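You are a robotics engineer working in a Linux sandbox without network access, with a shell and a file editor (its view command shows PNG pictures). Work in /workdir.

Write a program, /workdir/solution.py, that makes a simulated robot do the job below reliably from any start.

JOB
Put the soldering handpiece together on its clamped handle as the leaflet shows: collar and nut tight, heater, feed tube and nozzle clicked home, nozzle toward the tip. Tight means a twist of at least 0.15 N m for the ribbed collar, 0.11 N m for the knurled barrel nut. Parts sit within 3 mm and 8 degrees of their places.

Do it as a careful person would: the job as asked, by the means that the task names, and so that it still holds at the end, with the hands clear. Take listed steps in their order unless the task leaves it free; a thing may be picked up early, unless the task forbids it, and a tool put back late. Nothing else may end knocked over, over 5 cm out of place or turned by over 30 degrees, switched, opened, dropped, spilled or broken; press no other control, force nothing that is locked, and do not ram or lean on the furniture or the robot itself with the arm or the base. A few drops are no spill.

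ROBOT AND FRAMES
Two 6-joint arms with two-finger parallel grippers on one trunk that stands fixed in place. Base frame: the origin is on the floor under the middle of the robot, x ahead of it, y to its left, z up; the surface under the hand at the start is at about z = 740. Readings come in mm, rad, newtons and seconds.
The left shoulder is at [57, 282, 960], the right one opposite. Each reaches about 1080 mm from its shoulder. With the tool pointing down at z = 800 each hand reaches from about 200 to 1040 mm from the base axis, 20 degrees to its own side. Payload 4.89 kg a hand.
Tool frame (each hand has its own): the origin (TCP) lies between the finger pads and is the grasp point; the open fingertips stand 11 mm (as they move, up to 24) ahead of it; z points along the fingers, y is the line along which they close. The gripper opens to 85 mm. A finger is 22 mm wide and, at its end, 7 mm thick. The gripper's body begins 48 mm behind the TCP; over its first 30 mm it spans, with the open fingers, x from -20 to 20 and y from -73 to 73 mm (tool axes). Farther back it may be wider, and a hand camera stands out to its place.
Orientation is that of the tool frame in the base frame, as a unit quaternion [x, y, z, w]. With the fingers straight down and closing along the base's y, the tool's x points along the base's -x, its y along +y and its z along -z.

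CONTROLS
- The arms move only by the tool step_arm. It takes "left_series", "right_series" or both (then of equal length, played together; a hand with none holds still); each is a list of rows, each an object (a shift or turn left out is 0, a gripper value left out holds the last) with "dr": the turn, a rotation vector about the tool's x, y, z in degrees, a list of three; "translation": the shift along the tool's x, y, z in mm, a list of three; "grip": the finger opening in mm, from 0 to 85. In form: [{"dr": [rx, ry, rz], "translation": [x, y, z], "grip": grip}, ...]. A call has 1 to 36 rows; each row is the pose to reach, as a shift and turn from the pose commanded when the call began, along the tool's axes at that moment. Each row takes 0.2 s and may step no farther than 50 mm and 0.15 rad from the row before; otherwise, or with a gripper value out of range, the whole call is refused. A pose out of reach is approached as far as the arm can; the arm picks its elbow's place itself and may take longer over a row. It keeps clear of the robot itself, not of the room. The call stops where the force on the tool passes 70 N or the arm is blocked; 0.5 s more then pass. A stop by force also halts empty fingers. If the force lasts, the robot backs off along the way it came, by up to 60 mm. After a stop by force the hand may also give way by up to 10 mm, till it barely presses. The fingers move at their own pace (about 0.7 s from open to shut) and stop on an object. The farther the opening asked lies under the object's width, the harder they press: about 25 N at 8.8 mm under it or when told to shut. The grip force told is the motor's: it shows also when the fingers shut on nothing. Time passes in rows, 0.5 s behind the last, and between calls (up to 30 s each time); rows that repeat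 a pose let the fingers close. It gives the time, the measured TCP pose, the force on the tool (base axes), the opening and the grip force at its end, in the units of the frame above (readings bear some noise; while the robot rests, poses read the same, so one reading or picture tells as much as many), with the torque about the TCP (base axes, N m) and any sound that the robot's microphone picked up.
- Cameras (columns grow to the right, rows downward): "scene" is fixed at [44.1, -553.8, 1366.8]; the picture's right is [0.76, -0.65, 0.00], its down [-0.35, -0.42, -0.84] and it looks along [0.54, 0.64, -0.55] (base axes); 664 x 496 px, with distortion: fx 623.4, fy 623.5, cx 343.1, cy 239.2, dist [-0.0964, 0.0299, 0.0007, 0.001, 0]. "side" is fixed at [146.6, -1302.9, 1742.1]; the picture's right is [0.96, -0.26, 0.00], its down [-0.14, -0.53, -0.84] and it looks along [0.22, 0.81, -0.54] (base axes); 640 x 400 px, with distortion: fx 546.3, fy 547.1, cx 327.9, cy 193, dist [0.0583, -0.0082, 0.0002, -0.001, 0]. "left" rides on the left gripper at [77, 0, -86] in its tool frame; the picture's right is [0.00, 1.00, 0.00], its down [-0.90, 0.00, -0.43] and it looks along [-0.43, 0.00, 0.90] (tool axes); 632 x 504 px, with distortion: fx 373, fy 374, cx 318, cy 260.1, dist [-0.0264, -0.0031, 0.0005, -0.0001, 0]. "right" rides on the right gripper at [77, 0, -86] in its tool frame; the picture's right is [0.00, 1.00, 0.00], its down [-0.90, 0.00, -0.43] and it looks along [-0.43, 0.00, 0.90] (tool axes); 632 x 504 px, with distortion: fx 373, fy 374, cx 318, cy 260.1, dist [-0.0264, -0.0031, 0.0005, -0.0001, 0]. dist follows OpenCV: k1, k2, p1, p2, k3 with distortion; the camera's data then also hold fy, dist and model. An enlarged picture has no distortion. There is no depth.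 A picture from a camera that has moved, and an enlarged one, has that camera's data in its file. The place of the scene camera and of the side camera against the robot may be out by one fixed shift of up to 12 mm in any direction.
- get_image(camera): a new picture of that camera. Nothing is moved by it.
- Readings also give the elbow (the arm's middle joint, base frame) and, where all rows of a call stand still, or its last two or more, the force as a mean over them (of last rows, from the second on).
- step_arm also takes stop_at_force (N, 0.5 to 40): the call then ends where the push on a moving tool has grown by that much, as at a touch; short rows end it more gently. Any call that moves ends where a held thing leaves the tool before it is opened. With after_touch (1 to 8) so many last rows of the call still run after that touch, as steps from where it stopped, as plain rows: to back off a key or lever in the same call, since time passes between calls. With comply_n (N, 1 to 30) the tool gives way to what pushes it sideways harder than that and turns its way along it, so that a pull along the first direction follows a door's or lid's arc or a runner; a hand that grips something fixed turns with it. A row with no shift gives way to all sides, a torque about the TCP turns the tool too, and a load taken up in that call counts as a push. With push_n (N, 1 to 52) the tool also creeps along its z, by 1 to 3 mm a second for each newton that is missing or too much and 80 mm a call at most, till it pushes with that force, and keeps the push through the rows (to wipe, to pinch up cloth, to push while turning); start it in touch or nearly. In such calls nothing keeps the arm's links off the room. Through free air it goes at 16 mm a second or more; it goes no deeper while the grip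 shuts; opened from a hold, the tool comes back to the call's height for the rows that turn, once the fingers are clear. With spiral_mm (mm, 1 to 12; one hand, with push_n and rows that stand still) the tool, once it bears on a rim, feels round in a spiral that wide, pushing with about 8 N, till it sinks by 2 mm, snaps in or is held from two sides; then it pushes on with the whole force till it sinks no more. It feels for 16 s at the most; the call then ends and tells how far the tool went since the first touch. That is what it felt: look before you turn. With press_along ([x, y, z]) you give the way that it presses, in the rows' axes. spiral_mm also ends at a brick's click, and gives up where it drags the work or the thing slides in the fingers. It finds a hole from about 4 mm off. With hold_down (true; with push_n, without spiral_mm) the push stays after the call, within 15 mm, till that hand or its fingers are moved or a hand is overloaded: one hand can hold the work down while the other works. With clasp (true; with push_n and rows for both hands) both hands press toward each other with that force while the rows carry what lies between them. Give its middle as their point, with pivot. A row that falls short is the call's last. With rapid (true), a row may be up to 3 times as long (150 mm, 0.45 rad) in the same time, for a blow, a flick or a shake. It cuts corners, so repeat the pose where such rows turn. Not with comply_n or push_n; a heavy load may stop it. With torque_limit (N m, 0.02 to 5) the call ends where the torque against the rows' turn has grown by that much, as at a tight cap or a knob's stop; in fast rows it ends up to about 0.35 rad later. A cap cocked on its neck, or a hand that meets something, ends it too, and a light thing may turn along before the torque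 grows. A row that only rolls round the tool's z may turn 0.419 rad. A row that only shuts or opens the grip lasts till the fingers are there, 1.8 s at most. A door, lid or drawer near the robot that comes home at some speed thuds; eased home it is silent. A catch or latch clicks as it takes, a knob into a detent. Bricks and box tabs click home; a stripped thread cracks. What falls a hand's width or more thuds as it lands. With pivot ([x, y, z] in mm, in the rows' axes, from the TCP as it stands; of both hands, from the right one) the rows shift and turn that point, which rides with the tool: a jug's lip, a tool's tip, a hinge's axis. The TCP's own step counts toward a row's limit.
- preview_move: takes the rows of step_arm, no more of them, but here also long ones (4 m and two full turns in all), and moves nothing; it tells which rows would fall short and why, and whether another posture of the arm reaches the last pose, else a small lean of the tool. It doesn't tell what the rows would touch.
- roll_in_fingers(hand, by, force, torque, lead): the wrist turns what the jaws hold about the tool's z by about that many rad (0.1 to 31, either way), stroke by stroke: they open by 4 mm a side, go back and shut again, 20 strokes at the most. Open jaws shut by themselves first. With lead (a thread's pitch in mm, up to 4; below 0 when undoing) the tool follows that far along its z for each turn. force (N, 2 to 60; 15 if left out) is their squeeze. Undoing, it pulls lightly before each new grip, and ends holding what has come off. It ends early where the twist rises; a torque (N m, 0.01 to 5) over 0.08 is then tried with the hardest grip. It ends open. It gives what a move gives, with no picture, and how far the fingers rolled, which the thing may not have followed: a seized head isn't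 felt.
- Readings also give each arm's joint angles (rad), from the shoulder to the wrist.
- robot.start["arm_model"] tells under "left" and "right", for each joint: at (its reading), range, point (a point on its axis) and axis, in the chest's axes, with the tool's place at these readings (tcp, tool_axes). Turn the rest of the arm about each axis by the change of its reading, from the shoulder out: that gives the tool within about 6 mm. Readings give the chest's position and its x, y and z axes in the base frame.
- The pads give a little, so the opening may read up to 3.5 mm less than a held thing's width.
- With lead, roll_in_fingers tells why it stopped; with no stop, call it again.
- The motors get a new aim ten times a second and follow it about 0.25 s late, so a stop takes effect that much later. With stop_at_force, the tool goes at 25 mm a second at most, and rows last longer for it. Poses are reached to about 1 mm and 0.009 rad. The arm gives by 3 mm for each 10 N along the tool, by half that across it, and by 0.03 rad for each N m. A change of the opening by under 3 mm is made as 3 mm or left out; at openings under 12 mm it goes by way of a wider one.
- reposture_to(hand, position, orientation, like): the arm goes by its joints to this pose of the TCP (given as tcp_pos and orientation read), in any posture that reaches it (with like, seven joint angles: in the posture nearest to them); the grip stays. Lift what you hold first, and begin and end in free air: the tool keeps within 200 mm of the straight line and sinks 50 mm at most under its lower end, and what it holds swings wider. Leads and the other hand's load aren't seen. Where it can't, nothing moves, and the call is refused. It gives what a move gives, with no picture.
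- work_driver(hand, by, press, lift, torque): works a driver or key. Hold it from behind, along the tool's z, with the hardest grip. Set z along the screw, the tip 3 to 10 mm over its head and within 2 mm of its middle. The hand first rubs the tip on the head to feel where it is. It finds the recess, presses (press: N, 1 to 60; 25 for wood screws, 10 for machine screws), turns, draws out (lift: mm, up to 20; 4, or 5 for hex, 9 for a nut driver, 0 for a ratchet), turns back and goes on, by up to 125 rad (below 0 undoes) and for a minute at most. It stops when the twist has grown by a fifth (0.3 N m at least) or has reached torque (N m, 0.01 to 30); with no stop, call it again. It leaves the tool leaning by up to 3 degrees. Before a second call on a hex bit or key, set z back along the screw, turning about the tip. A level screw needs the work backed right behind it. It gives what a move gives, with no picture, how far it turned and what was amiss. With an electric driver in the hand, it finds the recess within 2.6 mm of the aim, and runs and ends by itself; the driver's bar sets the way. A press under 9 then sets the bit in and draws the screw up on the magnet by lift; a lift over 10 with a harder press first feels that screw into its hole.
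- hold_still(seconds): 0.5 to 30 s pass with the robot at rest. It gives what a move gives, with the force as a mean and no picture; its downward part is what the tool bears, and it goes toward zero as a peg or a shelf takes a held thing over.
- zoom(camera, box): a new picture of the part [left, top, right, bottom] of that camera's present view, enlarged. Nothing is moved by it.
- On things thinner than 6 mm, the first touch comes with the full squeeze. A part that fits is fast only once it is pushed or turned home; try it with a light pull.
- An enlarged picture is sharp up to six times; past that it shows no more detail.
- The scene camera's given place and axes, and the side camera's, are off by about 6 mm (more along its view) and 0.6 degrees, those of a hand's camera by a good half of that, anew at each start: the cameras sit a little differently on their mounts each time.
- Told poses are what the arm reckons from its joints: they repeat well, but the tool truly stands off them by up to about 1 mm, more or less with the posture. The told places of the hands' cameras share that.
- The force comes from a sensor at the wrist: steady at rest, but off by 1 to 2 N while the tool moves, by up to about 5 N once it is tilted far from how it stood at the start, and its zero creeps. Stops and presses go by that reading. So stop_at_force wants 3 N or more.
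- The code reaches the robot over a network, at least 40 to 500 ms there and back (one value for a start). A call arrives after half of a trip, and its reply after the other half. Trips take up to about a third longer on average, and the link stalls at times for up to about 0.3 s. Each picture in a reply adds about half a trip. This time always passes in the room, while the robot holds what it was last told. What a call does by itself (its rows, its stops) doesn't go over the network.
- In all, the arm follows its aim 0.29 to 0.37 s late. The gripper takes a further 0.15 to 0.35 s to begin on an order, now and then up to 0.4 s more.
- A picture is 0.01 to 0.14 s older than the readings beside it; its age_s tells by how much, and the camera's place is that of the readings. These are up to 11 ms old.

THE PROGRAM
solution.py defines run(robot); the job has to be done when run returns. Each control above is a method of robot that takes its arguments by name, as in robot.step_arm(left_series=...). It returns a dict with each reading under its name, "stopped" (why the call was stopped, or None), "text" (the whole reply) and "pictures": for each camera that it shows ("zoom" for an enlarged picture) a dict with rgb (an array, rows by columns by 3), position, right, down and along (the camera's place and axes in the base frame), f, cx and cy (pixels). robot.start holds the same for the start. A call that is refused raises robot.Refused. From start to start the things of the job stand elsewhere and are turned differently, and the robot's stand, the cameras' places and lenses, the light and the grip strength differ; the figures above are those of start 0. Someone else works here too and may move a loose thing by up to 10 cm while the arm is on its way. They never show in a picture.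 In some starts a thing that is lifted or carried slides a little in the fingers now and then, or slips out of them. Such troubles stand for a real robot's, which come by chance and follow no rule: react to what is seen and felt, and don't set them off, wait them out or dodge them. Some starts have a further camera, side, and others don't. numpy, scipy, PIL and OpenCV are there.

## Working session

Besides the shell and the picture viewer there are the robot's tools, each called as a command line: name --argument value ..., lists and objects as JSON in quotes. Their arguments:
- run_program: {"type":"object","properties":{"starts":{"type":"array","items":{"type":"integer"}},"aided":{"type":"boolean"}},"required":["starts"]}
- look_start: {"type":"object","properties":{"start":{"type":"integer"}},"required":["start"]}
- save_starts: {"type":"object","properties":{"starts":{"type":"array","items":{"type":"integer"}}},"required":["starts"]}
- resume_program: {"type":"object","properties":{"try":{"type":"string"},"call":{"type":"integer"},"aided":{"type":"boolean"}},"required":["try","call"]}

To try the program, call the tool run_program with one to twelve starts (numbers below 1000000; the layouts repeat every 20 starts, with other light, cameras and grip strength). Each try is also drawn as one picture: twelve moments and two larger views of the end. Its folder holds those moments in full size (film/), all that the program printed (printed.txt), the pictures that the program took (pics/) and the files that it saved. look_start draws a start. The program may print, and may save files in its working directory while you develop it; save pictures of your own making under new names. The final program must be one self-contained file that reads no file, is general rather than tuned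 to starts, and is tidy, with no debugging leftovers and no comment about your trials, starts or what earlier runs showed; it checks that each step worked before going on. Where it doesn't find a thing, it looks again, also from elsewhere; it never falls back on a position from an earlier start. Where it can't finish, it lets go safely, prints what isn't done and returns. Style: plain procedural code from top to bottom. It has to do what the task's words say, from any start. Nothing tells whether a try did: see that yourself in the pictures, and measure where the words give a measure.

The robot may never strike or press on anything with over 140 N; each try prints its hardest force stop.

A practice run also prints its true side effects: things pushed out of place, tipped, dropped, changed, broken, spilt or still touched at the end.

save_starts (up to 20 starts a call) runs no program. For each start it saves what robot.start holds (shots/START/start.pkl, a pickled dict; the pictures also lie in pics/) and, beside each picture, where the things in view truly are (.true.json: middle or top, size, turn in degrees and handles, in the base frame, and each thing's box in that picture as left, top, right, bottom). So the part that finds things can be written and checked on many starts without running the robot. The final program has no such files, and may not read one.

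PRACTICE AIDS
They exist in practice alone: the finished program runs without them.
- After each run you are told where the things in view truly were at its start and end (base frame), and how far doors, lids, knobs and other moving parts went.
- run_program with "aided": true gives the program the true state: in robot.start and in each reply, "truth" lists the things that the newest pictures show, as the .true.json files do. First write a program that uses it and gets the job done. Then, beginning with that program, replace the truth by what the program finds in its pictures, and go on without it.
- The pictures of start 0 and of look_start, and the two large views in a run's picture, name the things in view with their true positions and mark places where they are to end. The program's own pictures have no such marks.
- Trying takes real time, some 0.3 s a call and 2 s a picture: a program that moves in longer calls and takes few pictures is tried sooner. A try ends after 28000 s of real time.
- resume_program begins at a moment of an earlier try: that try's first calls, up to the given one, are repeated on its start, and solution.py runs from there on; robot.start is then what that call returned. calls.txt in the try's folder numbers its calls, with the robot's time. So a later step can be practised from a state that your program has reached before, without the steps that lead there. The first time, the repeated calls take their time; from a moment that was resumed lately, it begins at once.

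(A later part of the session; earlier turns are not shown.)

```bash
cd /workdir && cat src/40_motion.py src/50_planning.py
```

```text
# ---------------------------------------------------------------- moving and looking

HANDS = ('left', 'right')
job = {}


class Trouble(Exception):
    """A step that did not work out."""


def other(hand):
    return 'left' if hand == 'right' else 'right'


def act(control, **arguments):
    try:
        reply = getattr(job['robot'], control)(**arguments)
    except job['robot'].Refused as refusal:
        raise Trouble(f'the robot refused a call: {refusal}')
    if 'left_tcp_pos' in reply:
        job['read'] = reply
    trace(control, arguments, reply)  #D
    return reply


def tool(hand):
    return frame(job['read'][hand + '_tcp_pos'], Rotation.from_quat(job['read'][hand + '_orientation']).as_matrix())


def opening(hand):
    return job['read'][hand + '_gripper_width']


def stance(p, yaw, pitch=0.0):
    """A tool frame; its camera looks along yaw, and pitch lifts the fingers that way."""
    return frame(p) @ turn('z', yaw) @ turn('y', -pitch) @ DOWN


def take_stock(robot):
    """Notes each arm's measures and each hand camera's lens and mount."""
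    job.update(robot=robot, read=robot.start, aim={}, arm={}, lens={}, mount={}, trim={}, table=740.0,
               things={}, loose=list(PARTS), clicked=set(), bumps=[], held=None)
    chest = frame(robot.start['chest position'], np.array(robot.start['chest axes']).T)
    for hand in HANDS:
        model, picture = robot.start['arm_model'][hand], robot.start['pictures'][hand]
        point, across = apply(chest, model['point']), chest[:3, :3] @ model['axis'][1]
        flat = point - np.outer((point - point[0]) @ across, across)
        job['arm'][hand] = {'base': point[0], 'offset': (point[5] - point[0]) @ across,
                            'upper': np.linalg.norm(flat[3] - flat[1]), 'fore': np.linalg.norm(flat[4] - flat[3]),
                            'wrist': abs(np.subtract(model['point'][6], model['point'][5]) @ model['axis'][5]),
                            'hand': np.linalg.norm(np.subtract(model['tcp'], model['point'][5]))}
        job['aim'][hand] = tool(hand)
        job['mount'][hand] = inv(tool(hand)) @ prepare(picture)['told']
        job['trim'][hand] = np.eye(4)
        job['lens'][hand] = {'f': picture['f'], 'centre': np.array([picture['cx'], picture['cy']]),
                             'size': np.array(picture['rgb'].shape[1::-1])}


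def arm_heading(hand, T):
    """The direction of the upright plane in which the arm lies when its tool is at T."""
    arm = job['arm'][hand]
    wrist = (apply(T, (0, 0, -arm['hand'])) - arm['base'])[:2]
    return heading(wrist) - math.degrees(math.asin(np.clip(arm['offset'] / np.linalg.norm(wrist), -1, 1)))


def between(hand, A, B, pace):
    """Poses from A to B, turning the way that keeps the last joint within its range."""
    ends = []
    for T in (A, B):
        yaw, pitch, roll = Rotation.from_matrix((T @ DOWN)[:3, :3]).as_euler('ZYX', degrees=True)
        ahead = arm_heading(hand, T)
        ends.append(np.array([*T[:3, 3], ahead + wrap(yaw - ahead), pitch, roll]))
    way = ends[1] - ends[0]
    n = max(1, math.ceil(np.linalg.norm(way[:3]) / pace), math.ceil(np.linalg.norm(way[3:]) / 6.5))
    return [frame(e[:3], Rotation.from_euler('ZYX', e[3:], degrees=True).as_matrix()) @ DOWN
            for e in np.linspace(ends[0], ends[1], n + 1)[1:]]


def resume_aim(hand):
    """Takes up the arm's own pose as the one commanded, after a call that ended elsewhere."""
    now, aim = tool(hand), job['aim'][hand]
    job['aim'][hand] = frame(now[:3, 3], aim[:3, :3]) if np.linalg.norm(rotvec(inv(aim) @ now)) < 0.8 else now


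def play(hand, poses, grip=None, **options):
    """Sends poses as rows; gives the last reply."""
    for k in range(0, len(poses), 36):
        steps = [inv(job['aim'][hand]) @ T for T in poses[k:k + 36]]
        rows = [{'translation': D[:3, 3].tolist(), 'dr': rotvec(D).tolist()} for D in steps]
        if grip is not None:
            rows[0]['grip'] = float(np.clip(grip, 0, 85))
        reply = act('step_arm', **{hand + '_series': rows}, **options)
        job['aim'][hand] = poses[k:k + 36][-1]
        if reply['stopped']:
            resume_aim(hand)
        mind_held(reply)
        if reply['stopped']:
            break
    return reply


def mind_held(reply):
    """Notes a held part's click, and its loss."""
    if job['held']:
        name, hand, _ = job['held']
        if opening(hand) < PARTS[name]['hold'][2] - 3.6:
            job['held'] = None
            raise Trouble(f'the {name} slipped out of the fingers')
        if 'snap' in reply['text']:
            job['clicked'].add(name)


def move(hand, *targets, grip=None, pace=35.0, within=1.8):
    """Moves through free air by way of the targets and makes sure that the tool arrives within so many mm."""
    for _ in range(3):
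        poses = [job['aim'][hand]]
        for T in targets:
            poses += between(hand, poses[-1], T, pace)
        reply = play(hand, poses[1:], grip)
        if reply['stopped']:
            raise Trouble(f'the {hand} arm was stopped: {reply["stopped"]}')
        miss = inv(targets[-1]) @ tool(hand)
        distance = max(np.linalg.norm(miss[:3, 3]), 1.8 * np.linalg.norm(rotvec(miss)))
        if distance > 1.8:
            resume_aim(hand)
        if distance <= within:
            return
        targets = targets[-1:]
    raise Trouble(f'the {hand} arm does not reach its aim')


def at_height(T, z):
    return shift(z=z - T[2, 3]) @ T


def travel(hand, T, grip=None, below=0.0, within=1.8):
    """Goes to T over the top of everything; below is how far a held part hangs under the fingers."""
    now = job['aim'][hand]
    z = job['table'] + 275 + below
    move(hand, at_height(now, max(z, now[2, 3])), at_height(T, max(z, T[2, 3])), T, grip=grip, within=within)


def feel(hand, way, force, pace=2.0):
    """Shifts the tool by way till it meets that force; tells whether it did."""
    start, way = job['aim'][hand], np.array(way, float)
    if not play(hand, between(hand, start, frame(way) @ start, pace), stop_at_force=force)['stopped']:
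        return False
    job['aim'][hand] = frame(way * ((tool(hand) - start)[:3, 3] @ way) / (way @ way)) @ start
    return True


def set_fingers(hand, width):
    play(hand, [job['aim'][hand]], grip=width)
    return opening(hand)


def park(hand):
    side = 1 if hand == 'left' else -1
    T = stance((400, 330 * side, job['table'] + 350), 0)
    if np.linalg.norm(job['aim'][hand][:3, 3] - T[:3, 3]) > 10:
        travel(hand, T)


def camera(hand, T=None):
    return (tool(hand) if T is None else T) @ job['mount'][hand] @ job['trim'][hand]


def mounted(view, hand):
    """Adds to a hand camera's view where the camera and the fingers stand."""
    view.update(hand=hand, eye=view['told'] @ job['trim'][hand], tool=view['told'] @ inv(job['mount'][hand]),
                fingers=shroud(opening(hand)))
    keep(view)  #D
    return view


def look(hand, point=None, size=0.0):
    """A hand camera's view, or its part that is size mm high round a point."""
    if point is None:
        return mounted(prepare(act('get_image', camera=hand)['pictures'][hand]), hand)
    lens, q = job['lens'][hand], apply(inv(camera(hand)), point)
    half = lens['size'] / 2 * np.clip(size * lens['f'] / max(q[2], 1) / lens['size'][1], 1 / 7, 1)
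    middle = np.clip(pixels(lens, q), half, lens['size'] - half)
    box = [*(middle - half).tolist(), *(middle + half).tolist()]
    return mounted(prepare(act('zoom', camera=hand, box=box)['pictures']['zoom']), hand)


def panorama(hand, n=3):
    """A hand camera's whole view, sharpened piece by piece with enlarged pictures."""
    whole, size = act('get_image', camera=hand)['pictures'][hand], job['lens'][hand]['size']
    canvas = cv2.resize(prepare(whole)['rgb'], None, fx=n, fy=n)
    f, cx, cy = n * whole['f'], n * whole['cx'] + (n - 1) / 2, n * whole['cy'] + (n - 1) / 2
    for corner in itertools.product(np.linspace(0, 1 - 1.04 / n, n), repeat=2):
        box = [*(size * corner).tolist(), *(size * np.add(corner, 1.04 / n) - 0.01).tolist()]
        piece = act('zoom', camera=hand, box=box)['pictures']['zoom']
        k = f / piece['f']
        laid = cv2.warpAffine(cv2.cvtColor(np.uint8(piece['rgb']), cv2.COLOR_RGB2RGBA),
                              np.array([[k, 0, cx - k * piece['cx']], [0, k, cy - k * piece['cy']]]), canvas.shape[1::-1])
        inside = laid[..., 3] == 255
        new = laid[inside][:, :3]
        gain = np.median((canvas[inside][::7] + 1.0) / (new[::7] + 1.0), axis=0)
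        canvas[inside] = np.minimum(new * gain + 0.5, 255)
    view = mounted(prepare(dict(whole, rgb=canvas, f=f, cx=cx, cy=cy, dist=None)), hand)
    edge_field(view, n)
    del view['tone']
    return view


# ---------------------------------------------------------------- room to move, and grasps

MAP_CORNER, MAP_SIZE = np.array([200, -600]), np.array([900, 1200])
# Room kept round the gripper, extra opening of the fingers, and what it costs to make do with that.
CLEARANCES = ((10, 14, 0.0), (5, 11, 0.4), (3, 8, 1.2), (2, 5, 3.0))
LINK_ROOM = 62


def cells(points):
    return tuple(np.clip(np.round(points[:, :2] - MAP_CORNER).astype(int), 0, MAP_SIZE - 1).T)


@functools.cache
def skin(name):
    return surface(HANDLE + CLAMP if name == 'handle' else BODIES[name], 0.8)


def middle(name):
    return np.array([0, 0, skin(name)[:, 2].max() / 2])


def relief(without=None):
    """Height maps of the bench, one cell to a mm, with everything grown sideways by each margin."""
    top = job['ground'].copy()
    points = np.vstack([apply(T, skin(name)) for name, T in job['things'].items() if name != without] + job['bumps'])
    np.maximum.at(top, cells(points), points[:, 2])
    return {m: cv2.dilate(top, np.ones((2 * m + 1,) * 2, np.uint8)) for m in [c[0] for c in CLEARANCES] + [LINK_ROOM]}


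def clearance(maps, T, width):
    """The cost and the finger opening for letting the gripper straight down to T, or None."""
    def clear(margin, extra, every):
        points = apply(T, gripper_skin(max(13, round(width + extra)))[::every])
        return np.all(points[:, 2] > maps[margin][cells(points)] + 1.2)

    for margin, extra, cost in CLEARANCES if clear(*CLEARANCES[-1][:2], 11) else ():
        if clear(margin, extra, 11) and clear(margin, extra, 1):
            return cost, max(13, round(width + extra))
    return None


def links(hand, T):
    """Balls (x, y, z, radius) along the hand and arm with the tool at T, and what that posture costs; or None."""
    arm, z = job['arm'][hand], T[:3, 2]
    ahead = math.radians(arm_heading(hand, T))
    out, across = np.array([math.cos(ahead), math.sin(ahead), 0]), np.array([-math.sin(ahead), math.cos(ahead), 0])
    if abs(z @ across) > 0.9:
        return None
    pivot = np.cross(z, across) / np.linalg.norm(np.cross(z, across))
    wrist = apply(T, (0, 0, -arm['hand']))
    knuckle = wrist - arm['wrist'] * pivot
    end = knuckle - arm['offset'] * across
    span = np.linalg.norm(end - arm['base'])
    roll = abs(math.degrees(math.atan2(pivot @ T[:3, 1], -pivot @ T[:3, 0])))
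    if roll > 160 or not 170 < span < arm['upper'] + arm['fore'] - 30 or (end - arm['base']) @ out < 60:
        return None
    rise = (math.asin((end - arm['base'])[2] / span)
            + math.acos((arm['upper'] ** 2 + span ** 2 - arm['fore'] ** 2) / (2 * arm['upper'] * span)))
    elbow = arm['base'] + arm['upper'] * (math.cos(rise) * out + (0, 0, math.sin(rise)))
    points = np.vstack([apply(T, [(0, 0, 0), (0, 0, -50), (0, 0, -105), (77, 0, -95), (0, 0, -180)]),
                        wrist, knuckle, np.linspace(knuckle, end, 3)[1:], np.linspace(end, elbow, 6)[1:]])
    radii = [35, 70, 70, 35, 50] + [58] * (len(points) - 5)
    return np.column_stack([points, radii]), (roll / 130) ** 2 + max(0, span - 600) / 150


def posture(maps, hand, T, beside=()):
    """What it costs the arm to hold its tool at T, clear of the bench and of the other hand's poses; or None."""
    found = links(hand, T)
    if found is None or links(hand, at_height(T, max(T[2, 3], job['table'] + 330))) is None:
        return None
    balls, cost = found
    arm = balls[4:]
    if np.any(arm[:, 2] - arm[:, 3] < maps[LINK_ROOM][cells(arm)] + 10) or arm[:, 1].max() > job['left_end'] - 95:
        return None
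    if arm[:, 0].max() > job['things']['handle'][0, 3] + 260:
        return None
    for theirs, _ in filter(None, (links(other(hand), U) for U in beside)):
        if (np.linalg.norm(balls[:, None, :3] - theirs[:, :3], axis=2) - balls[:, 3:] - theirs[:, 3]).min() < 18:
            return None
    return cost


@functools.cache
def grasps(name, pitch):
    """Ways to lay the pads on a part with the tool pitched so against its axis: (cost, the tool's frame in the part's)."""
    low, high, width = PARTS[name]['hold']
    tip, found = fingertip(width), []
    axis = np.outer(np.arange(low, high, 0.25), (0, 0, 1))
    pitched = stance((0, 0, (low + high) / 2), 0, pitch)
    for aside, depth in itertools.product((0, -3, 3, -6, 6, -8, 8, -9.5, 9.5), [*np.arange(-1, 4, 0.5), *np.arange(4, 20, 1.5)]):
        G = pitched @ shift(-aside, 0, depth - tip)
        q = apply(inv(G), axis)
        held = q[(np.abs(q[:, 0]) < 9.5) & (q[:, 2] < tip) & (q[:, 2] > tip - 30)]
        if len(held) >= 16:
            lowest = apply(G, [(-11, 0, tip), (11, 0, tip)])[:, 2].min()
            found.append(((max(0, min(12, high - low) - len(held) / 4) / 4) ** 2 + (held[:, 0].mean() / 10) ** 2
                          + ((tip - held[:, 2].mean() - 8) / 12) ** 2 + max(0, min(6, low + 3) - lowest) / 5, G))
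    return sorted(found, key=lambda grasp: grasp[0])


def pinches(name, G):
    """Whether the shut gripper would touch the part anywhere but at the stretch that it is to hold."""
    p, slack = apply(inv(G), skin(name)[::5]), np.array([1.5, -0.4, 1.5])
    return any(np.all((p > s['span'][0] - slack) & (p < s['span'][1] + slack), axis=1).any()
               for s in gripper(PARTS[name]['hold'][2]))


def slant(T):
    return 180 - lean(T)


def in_shadow(hand, goal, T):
    """Whether the handpiece stands between a part beside it and the camera of the tool at T."""
    axis, eye = ((U - goal)[:2, 3] for U in (job['things']['handle'], camera(hand, T)))
    return 10 < np.linalg.norm(axis) < 40 and abs(wrap(heading(eye) - heading(axis))) < 13


def plan(name, at, goals, maps):
    """The best way to carry a part from at to one of the goals, or None."""
    low, high, width = PARTS[name]['hold']
    level = heading(at[2]) if abs(at[2, 2]) < 0.98 else 0.0
    holds, best = [], None
    for spin, pitch in itertools.product(np.arange(0, 360, 15) + level, [*range(-160, 170, 10), -25, -15, 15, 25]):
        start, turned = (at, turn('z', spin)) if PARTS[name].get('keyed') else (at @ turn('z', spin), np.eye(4))
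        rough = turned @ stance((0, 0, (low + high) / 2), 0, pitch) @ shift(z=-18)
        if abs((start @ rough)[2, 1]) < 0.12 and slant(start @ rough) < 56 and grasps(name, pitch):
            holds.append(((slant(start @ rough) / 35) ** 2 + (pitch / 70) ** 2, start, turned, rough, pitch))
    ends = {}
    for (cost, start, turned, rough, pitch), hand in itertools.product(sorted(holds, key=lambda h: h[0]), HANDS):
        taking = posture(maps, hand, start @ rough)
        if taking is None or best and cost + taking > best['cost']:
            continue
        key = (hand, rough.tobytes())
        if key not in ends:
            costs = [(posture(maps, hand, g @ rough), g) for g in goals if slant(g @ rough) < 76]
            ends[key] = sorted([(c + 1.5 * in_shadow(hand, g, g @ rough), g) for c, g in costs if c is not None],
                               key=lambda c: c[0])[:6]
        for grip, G in grasps(name, pitch) if ends[key] else ():
            total, G = cost + taking + grip, turned @ G
            if best and total + ends[key][0][0] > best['cost'] - 0.25:
                break
            there = clearance(maps, start @ G, width)
            for setting, goal in ends[key] if there else ():
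                here = clearance(maps, goal @ G, width)
                if here and not pinches(name, G):
                    way = dict(cost=total + setting + there[0] + here[0] / 8, hand=hand, start=start, grasp=G,
                               goal=goal, open_to_take=there[1], open_to_leave=here[1])
                    best = min(best or way, way, key=lambda w: w['cost'])
                    break
    return best


def seat(name):
    return job['things']['handle'] @ PARTS[name]['seat']


def over_seat(name, T):
    """How far a part at T stands over where it comes to rest before any screwing."""
    return T[2, 3] - seat(name)[2, 3] - PARTS[name].get('thread', 0)


def on_guide(name, T):
    return np.linalg.norm((T - seat(name))[:2, 3]) < 3 and over_seat(name, T) > -10


def plan_fitting(name, at, maps):
    """A way to take a part to its seat, or to a little over it where it slides home by itself; or None."""
    spins = [0] if PARTS[name].get('keyed') else range(0, 360, 15)
    for lift in (0,) if PARTS[name].get('keyed') or PARTS[name].get('clicks') else (0, 8, 16):
        goal = shift(z=PARTS[name].get('thread', 0) + lift) @ seat(name)
        way = plan(name, at, [goal @ turn('z', spin) for spin in spins], maps)
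        if way:
            return way
    return None


def lying(name, tilt, spin=0):
    """A part's frame when it rests with that tilt on a top at height 0, its middle over the origin."""
    T = turn('y', tilt) @ turn('z', spin) @ frame(-middle(name))
    return shift(z=-apply(T, skin(name))[:, 2].min()) @ T


def on_free_patch(name, T, maps):
    """A part's frame, turned as T, on a free patch of the mat in front of the handle."""
    room = cv2.distanceTransform((maps[2] < job['table'] + 1).astype(np.uint8), cv2.DIST_L2, 5)
    x, y = job['things']['handle'][:2, 3] - (150, 0) - MAP_CORNER
    away = np.hypot(np.arange(MAP_SIZE[0])[:, None] - x, np.arange(MAP_SIZE[1]) - y)
    spot = np.unravel_index((np.minimum(room, 75) - 0.12 * away).argmax(), MAP_SIZE) + MAP_CORNER
    T = frame(R=T[:3, :3]) @ frame(-middle(name))
    return shift(*spot, job['table'] - apply(T, skin(name))[:, 2].min()) @ T


def plan_staging(name, at, maps):
    """A way to set a part down on the mat so that it can be fitted from there, or None."""
    tilt = next((tilt for tilt, _ in PARTS[name]['rests'] if tilt % 180), 0)
    pose = at if PARTS[name].get('keyed') or at[2, 2] > 0.9 else lying(name, tilt)
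    pose = on_free_patch(name, pose, maps)
    pivot = frame(apply(pose, middle(name)))
    goals = [pivot @ turn('z', yaw) @ inv(pivot) @ pose for yaw in range(0, 360, 45)]
    onward = [(plan_fitting(name, goal, maps), goal) for goal in goals]
    onward = sorted([(way['cost'], k, goal) for k, (way, goal) in enumerate(onward) if way])
    flips = [np.eye(4)] if PARTS[name].get('keyed') else [np.eye(4), turn('z', 180)]
    for n in (2, 4, 8):
        way = plan(name, at, [goal @ flip for _, _, goal in onward[:n] for flip in flips], maps)
        if way:
            return way
    return None
```

```bash
cd /workdir && cat src/60_finding.py src/65_survey.py
```

```text
# ---------------------------------------------------------------- finding things

def facing(hand, point):
    return heading(point - job['arm'][hand]['base'])


def viewpoint(hand, point, azimuth, elevation, distance, off_centre=0.0):
    """The tool's pose from which its camera sees a point from that way and distance."""
    T = stance((0, 0, 0), azimuth, 64.6 - elevation - off_centre)
    sight = apply(turn('z', azimuth) @ turn('y', elevation), (distance, 0, 0))
    return frame(point - sight - camera(hand, T)[:3, 3]) @ T


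def in_view(view, without=()):
    """The fingers and the known things, as what may hide something in a view."""
    into = inv(view['eye'])
    return [(view['fingers'], into @ view['tool'])] + [
        (BODIES[name], into @ T) for name, T in job['things'].items()
        if name not in without and in_picture(view, pixels(view, apply(into @ T, skin(name)[::200])), -30).any()]


def colours(rgb):
    """Per pixel how green it is against red and against blue, and how bright, all as logarithms."""
    level = np.log(rgb.astype(np.float32) + 4)
    return np.dstack([level[..., 1] - level[..., 0], 1.5 * (level[..., 1] - level[..., 2]), level.mean(2)])


def lay_flat(view):
    """The view laid on the map at the table's height, which cells it shows, and the mat's colour in it."""
    into = inv(view['eye'])
    free = np.ones(view['rgb'].shape[:2], np.uint8)
    for solid in view['fingers']:
        corners = pixels(view, apply(into @ view['tool'], list(itertools.product(*solid['span'].T))))
        cv2.fillConvexPoly(free, cv2.convexHull(corners.astype(np.int32)), 0)
    x, y = (np.float32(np.outer(np.arange(MAP_SIZE[k]), into[:3, k])) for k in (0, 1))
    q = x[:, None] + y + np.float32(apply(into, (*MAP_CORNER, job['table'])))
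    uv = pixels({key: np.float32(view[key]) for key in ('f', 'centre')}, q)
    seen = in_picture(view, uv, view['f'] / 90) & (sample(cv2.erode(free, disc(view['f'] / 90)), uv) > 0) & (q[..., 2] > 0)
    soft = cv2.GaussianBlur(view['rgb'], (0, 0), 0.8)
    near = colours(soft[:len(soft) // 2:8, ::8]).reshape(-1, 3)
    return sample(soft, uv), seen, np.median(near[near[:, 0] >= np.median(near[:, 0])], axis=0)


def disc(radius):
    return cv2.getStructuringElement(cv2.MORPH_ELLIPSE, (2 * int(radius) + 1,) * 2)


def grown(mask, radius):
    """A mask grown by the radius, or shrunk where that is below 0."""
    if radius < 0:
        return ~grown(~mask, -radius)
    return cv2.distanceTransform(np.uint8(~mask), cv2.DIST_L2, 5) <= radius


def patches(mask, least):
    """The connected patches of a mask that have at least that many cells."""
    count, labels, stats, _ = cv2.connectedComponentsWithStats(np.uint8(mask))
    return [labels == k for k in range(1, count) if stats[k, cv2.CC_STAT_AREA] >= least]


def lookouts(centre, ahead, aside, inward, pitch):
    """Puts both hands high over the bench, ahead of a place and to either side of it, turned inward by so much."""
    for hand, side in zip(HANDS, (1, -1)):
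        p = (centre[0] + ahead, centre[1] + side * aside, job['table'] + 340)
        travel(hand, stance(p, -side * inward, pitch), grip=85)


def find_handle():
    """Seeks the blue clamp with the handle on it; gives the handle's frame roughly."""
    for centre in ((450, 30), (560, 0), (360, 0)):
        lookouts(centre, 0, 190, 0, 10)
        views, found = [look(hand) for hand in HANDS], []
        for view in views:
            flat, seen, mat = lay_flat(view)
            tint = colours(flat) - mat
            blue = seen & (tint[..., 1] < -0.5) & (tint[..., 0] > -0.3)
            for patch in patches(grown(blue, 3), 3000):
                x, y = np.argwhere(patch).mean(0) + MAP_CORNER
                spots = np.array([(x + dx, y + dy, job['table']) for dx in range(-28, 29, 2) for dy in range(-28, 29, 2)])
                for yaw in range(-90, 90, 5):
                    scores = sweep(view, 'handle', turn('z', yaw), spots, 1)
                    found.append((scores.max(), frame(spots[scores.argmax()]) @ turn('z', yaw), view))
        score, H, view = max(found, key=lambda f: f[0], default=(0, None, None))
        if score > 0.35:
            sight = (view, HANDLE + CLAMP, lambda x: inv(view['eye']) @ resting(H, x), ())
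            H = resting(H, fit([sight], np.zeros(3), (3, 3, 3), reaches=(3, 2)))
            print('handle', score, H[:3, 3], heading(H[:3, 0]))  #D
            return H
    raise Trouble('the clamped handle is not to be seen')


def calibrate(hand):
    """Looks at the handle from several sides to learn where it stands and how the camera truly sits."""
    H = job['things']['handle']
    neck, ahead = apply(H, (0, 0, NECK_TOP - 10)), facing(hand, H[:3, 3])
    steepest = next((p for p in range(-25, 15, 5) if links(hand, stance(neck + (0, 0, 50), ahead, p))), 15)
    poses = [stance(neck + (0, 0, 50), ahead + yaw, pitch) for yaw, pitch in ((-85, 0), (0, steepest), (85, 0), (0, 0))]
    travel(hand, poses[0], grip=85)
    shots = []
    for T in poses + [viewpoint(hand, neck, ahead, 25, 190)]:
        move(hand, T)
        shots.append((look(hand, neck, 65), HANDLE, shift(z=120), [(0, 0, 125)]))
        if T is poses[1]:
            shots.append((look(hand, H[:3, 3], 160), CLAMP, shift(z=10), [(0, -45, 10), (0, 45, 10)]))
    marks, lugs = [], np.zeros(2)
    for view, body, centre, points in shots:
        at = inv(view['eye']) @ H @ centre
        sight = (view, body, lambda x: frame(x[:3]) @ at @ nudge([0, 0, 0, *x[3:]]) @ inv(centre),
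                 in_view(view, ['handle'] if body is HANDLE else []))
        x = likeliest([sight], [(0, 0, depth, 0, 0, 0) for depth in range(-15, 16, 3)], 18)
        x, (score,) = locate([sight], x, (3, 3, 3, 0.3, 0.3, 0.3 if body is HANDLE else 3), 18)
        show_sights('cal', [sight], x); print('cal', round(score, 2), x)  #D
        T = sight[2](x)
        marks += [(view['told'], p, apply(T, p)) for p in points if score > 0.45]
        if body is HANDLE:
            lugs += [agreement(view, HANDLE[2:], T @ turn('z', yaw), [(HANDLE[:1], T)]) for yaw in (0, 180)]
    if len(marks) < 6:
        raise Trouble('the handle is not seen clearly')

    def placed(x):
        return H @ nudge([*x[6:9], 0, 0, x[9]])

    def misses(x):
        seen = [(apply(inv(told @ nudge(x[:6])) @ placed(x), p), q) for told, p, q in marks]
        return np.concatenate([x / (3, 3, 5, 0.4, 0.4, 0.4, 10, 10, 3, 3)]
                              + [[*(p[:2] - q[:2] * p[2] / q[2]) / 0.3, (p[2] - q[2]) / 2] for p, q in seen])

    x = least_squares(misses, np.zeros(10), loss='soft_l1', f_scale=2).x
    print('calibrated', hand, x, placed(x)[:3, 3], heading(placed(x)[:3, 0]), np.abs(misses(x)[10:]).max(), lugs)  #D
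    job['trim'][hand] = nudge(x[:6])
    return placed(x) @ turn('z', 180 * lugs.argmax())


def look_round(point, size):
    """Enlarged views of a point from three sides, taken by the hand that gets round it best."""
    maps, tours = relief(), {}
    for hand in HANDS:
        park(hand)
    for hand in HANDS:
        poses = [viewpoint(hand, point, facing(hand, point) + a, 55, 425) for a in range(-110, 111, 10)]
        tours[hand] = [T for T in poses if posture(maps, hand, T, [job['aim'][other(hand)]]) is not None and clearance(maps, T, 71)]
    hand, views = max(HANDS, key=lambda h: len(tours[h])), []
    if not tours[hand]:
        raise Trouble('there is no room to look from above')
    for k in (0, len(tours[hand]) // 2, -1):
        travel(hand, tours[hand][k], grip=85, within=40)
        views.append(look(hand, point, size))
    return views


def footprint(name, T, above=-1e3):
    mask, points = np.zeros(MAP_SIZE, bool), apply(T, skin(name))
    mask[cells(points[points[:, 2] > job['table'] + above])] = True
    return mask


def map_bench(views):
    """Notes how high the bench stands under the loose things; gives the cells where a small thing shows."""
    bare, pale = np.zeros((2, *MAP_SIZE), bool)
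    shown, odd = np.zeros((2, *MAP_SIZE), np.uint8)
    for view in views:
        flat, view['seen'], mat = lay_flat(view)
        tint = colours(flat) - mat
        green = np.hypot(tint[..., 0], tint[..., 1]) < 0.2
        stands_out = np.linalg.norm(colours(flat) - colours(cv2.medianBlur(flat, 45)), axis=2) > 0.16
        bare |= view['seen'] & green
        pale |= view['seen'] & ~green & (tint[..., 2] > 0.1) & (tint[..., 1] < 0.2)
        shown += view['seen']
        odd += view['seen'] & grown(grown(view['seen'] & stands_out, 10), -6)
    bare = max(patches(grown(bare, -1), 1), key=np.count_nonzero)
    bare = grown(bare, 1)
    clamp = grown(footprint('handle', job['things']['handle']), 1)
    ground, wide = np.where(clamp, PLATE, 0).astype(np.float32), np.zeros(MAP_SIZE, bool)
    for patch in patches(grown(~bare & ~grown(clamp, 4), -15), 1):
        patch = grown(patch, 15)
        if patch.sum() > 40000 or not shown[patch].all():
            wide |= grown(patch, 8) & ~bare
        elif patch.sum() > 2500:
            corners = cv2.boxPoints(cv2.minAreaRect(cv2.findNonZero(np.uint8(patch))))
            cv2.fillConvexPoly(ground, corners.round().astype(np.int32), PLATE)
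    # Wide things count as 40 mm high; from a wide pale one, as a leaflet, a steep slope rises away from the robot.
    ground[wide], sheets = 40, np.zeros(MAP_SIZE, np.uint8)
    for patch in patches(grown(wide & pale, 2), 3000):
        if grown(patch, -22).any():
            cv2.fillConvexPoly(sheets, cv2.convexHull(cv2.findNonZero(np.uint8(patch))), 1)
    slope = np.minimum(2.0 * np.cumsum(np.maximum.accumulate(sheets, axis=0), axis=0), 270)
    job['ground'] = job['table'] + np.where(slope > 0, slope + 5, ground).astype(np.float32)
    job['left_end'] = MAP_CORNER[1] + np.flatnonzero(bare.sum(0) > 40)[-1]
    jaws = grown(footprint('handle', job['things']['handle'], 12), 3)
    return (odd >= np.maximum(1, np.minimum(shown, 0.5 * shown + 0.9))) & ~grown(wide, 9) & ~jaws


def brassy(view, name, T):
    """How far the yellowest of a part's place in a view is from grey."""
    uv = pixels(view, apply(inv(view['eye']) @ T, skin(name)[::7]))
    tint = colours(sample(view['rgb'], uv[None]))[0]
    return np.percentile(tint[:, 1] / 1.5 - tint[:, 0], 85)


def guesses(views, name, rests, spots):
    """The few frames at which a part's outline lies best on the edges in two of the views."""
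    places = np.argwhere(spots[::2, ::2]) * 2
    tiles = np.unique(places // 70, axis=0, return_inverse=True)[1].ravel()
    found = []
    for tile in (places[tiles == k] for k in set(tiles)):
        points = np.column_stack([tile + MAP_CORNER, job['ground'][tuple(tile.T)]])
        mine = [view for view in views if view['seen'][tuple(tile.T)].any()]
        for tilt, spin in rests:
            for yaw in [0] if tilt % 180 == 0 and not PARTS[name].get('keyed') else range(0, 360, 15):
                T = turn('z', yaw) @ lying(name, tilt, spin)
                scores = np.sort([np.zeros(len(tile))] + [sweep(view, name, T, points, 3) * view['seen'][tuple(tile.T)]
                                                          for view in mine], axis=0)[-2:].sum(0)
                found.append((scores.max(), frame(points[scores.argmax()]) @ T))
    best = []
    for score, T in sorted(found, key=lambda f: -f[0]):
        if len(best) < 3 + len(rests) and sum(np.linalg.norm(apply(T - U, middle(name))) < 12 for U in best) < len(rests):
            best.append(T)
    return best


def check(views, name, T):
    """Fits a guess at a loose part in all views that show it; gives its agreement in the best two, and its frame."""
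    centre = frame(apply(T, middle(name)))
    views = [excerpt(view, centre[:3, 3], middle(name)[2] + 40) for view in views if view['seen'][cells(centre[None, :3, 3])][0]]
    if len(views) < 2:
        return 0.0, T
    upright = abs(T[2, 2]) > 0.98
    across = np.cross((0, 0, 1), T[:3, 2])

    def posed(x):
        return centre @ nudge([*x[:3], 0, 0, x[3]]) @ nudge([0, 0, 0, *(x[4] * across)]) @ inv(centre) @ T

    sights = [(view, BODIES[name], lambda x, k=k, view=view: shift(*x[5 + 2 * k:7 + 2 * k]) @ inv(view['eye']) @ posed(x),
               in_view(view, [name])) for k, view in enumerate(views)]
    spread = [2, 2, 1 if upright else 3, 0.01 if upright and not PARTS[name].get('keyed') else 6, 4] + [1.2] * 2 * len(views)
    score = None
    for yaw in (0, 7, -7):
        if score is None or spread[3] > 1 and 0.42 < score < 0.72:
            y, scores = locate(sights, np.eye(len(spread))[3] * yaw, spread, 4)
            if score is None or np.sort(scores)[-2:].mean() > score:
                x, score = y, np.sort(scores)[-2:].mean()
    yellow = np.median([brassy(view, name, posed(x)) for view in views])
    print('      ', name, centre[:3, 3], 'tilt %.0f' % lean(T), np.array([score, score]), x[:5], 'yellow %.2f' % yellow)  #D
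    gaps = apply(posed(x), skin(name))[:, 2].min() - job['table'] - np.array([0, PLATE])
    gap = gaps[np.abs(gaps).argmin()]
    return score - 0.3 * (PARTS[name].get('brass', yellow > 0.4) != (yellow > 0.4)), shift(z=-gap * (gap < 3.5)) @ posed(x)


def recognise(views, spots):
    """Gives each loose part the place that bears it out best; the clearest matches choose first."""
    def taken():
        return np.any([footprint(name, T, 0) for name, T in job['things'].items() if name != 'handle'] + [spots & False], axis=0)

    found = [(*check(views, name, job['things'].pop(name)), name) for name in job['loose'] if name in job['things']]
    for ways, least in ((0, 0.62), (1, 0.68), (None, 0.55)):
        free = spots & ~grown(taken(), 5)
        for name in (name for name in job['loose'] if name not in job['things'] and ways != 0):
            found += [(*check(views, name, T), name) for T in guesses(views, name, PARTS[name]['rests'][:ways], free)]
        for score, T, name in sorted(found, key=lambda f: -f[0]):
            if score > least and name not in job['things'] and (footprint(name, T) & taken()).sum() < 12:
                job['things'][name] = T
                print('found', name, '%.2f' % score, apply(T, middle(name)), 'tilt %.0f' % lean(T))  #D


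def survey(wanted):
    """Maps the bench and seeks the loose parts, from further lookouts till the wanted ones are found."""
    views = []
    for k, lookout in enumerate(((-190, 150, 0, 0), (60, 200, 90, 0), (-20, 150, 0, -5), (-260, 260, 0, -12))):
        lookouts(job['things']['handle'][:2, 3], *lookout)
        views += [panorama(hand) for hand in HANDS]
        if k > 0:
            recognise(views, map_bench(views))
            if all(name in job['things'] for name in wanted):
                return
```

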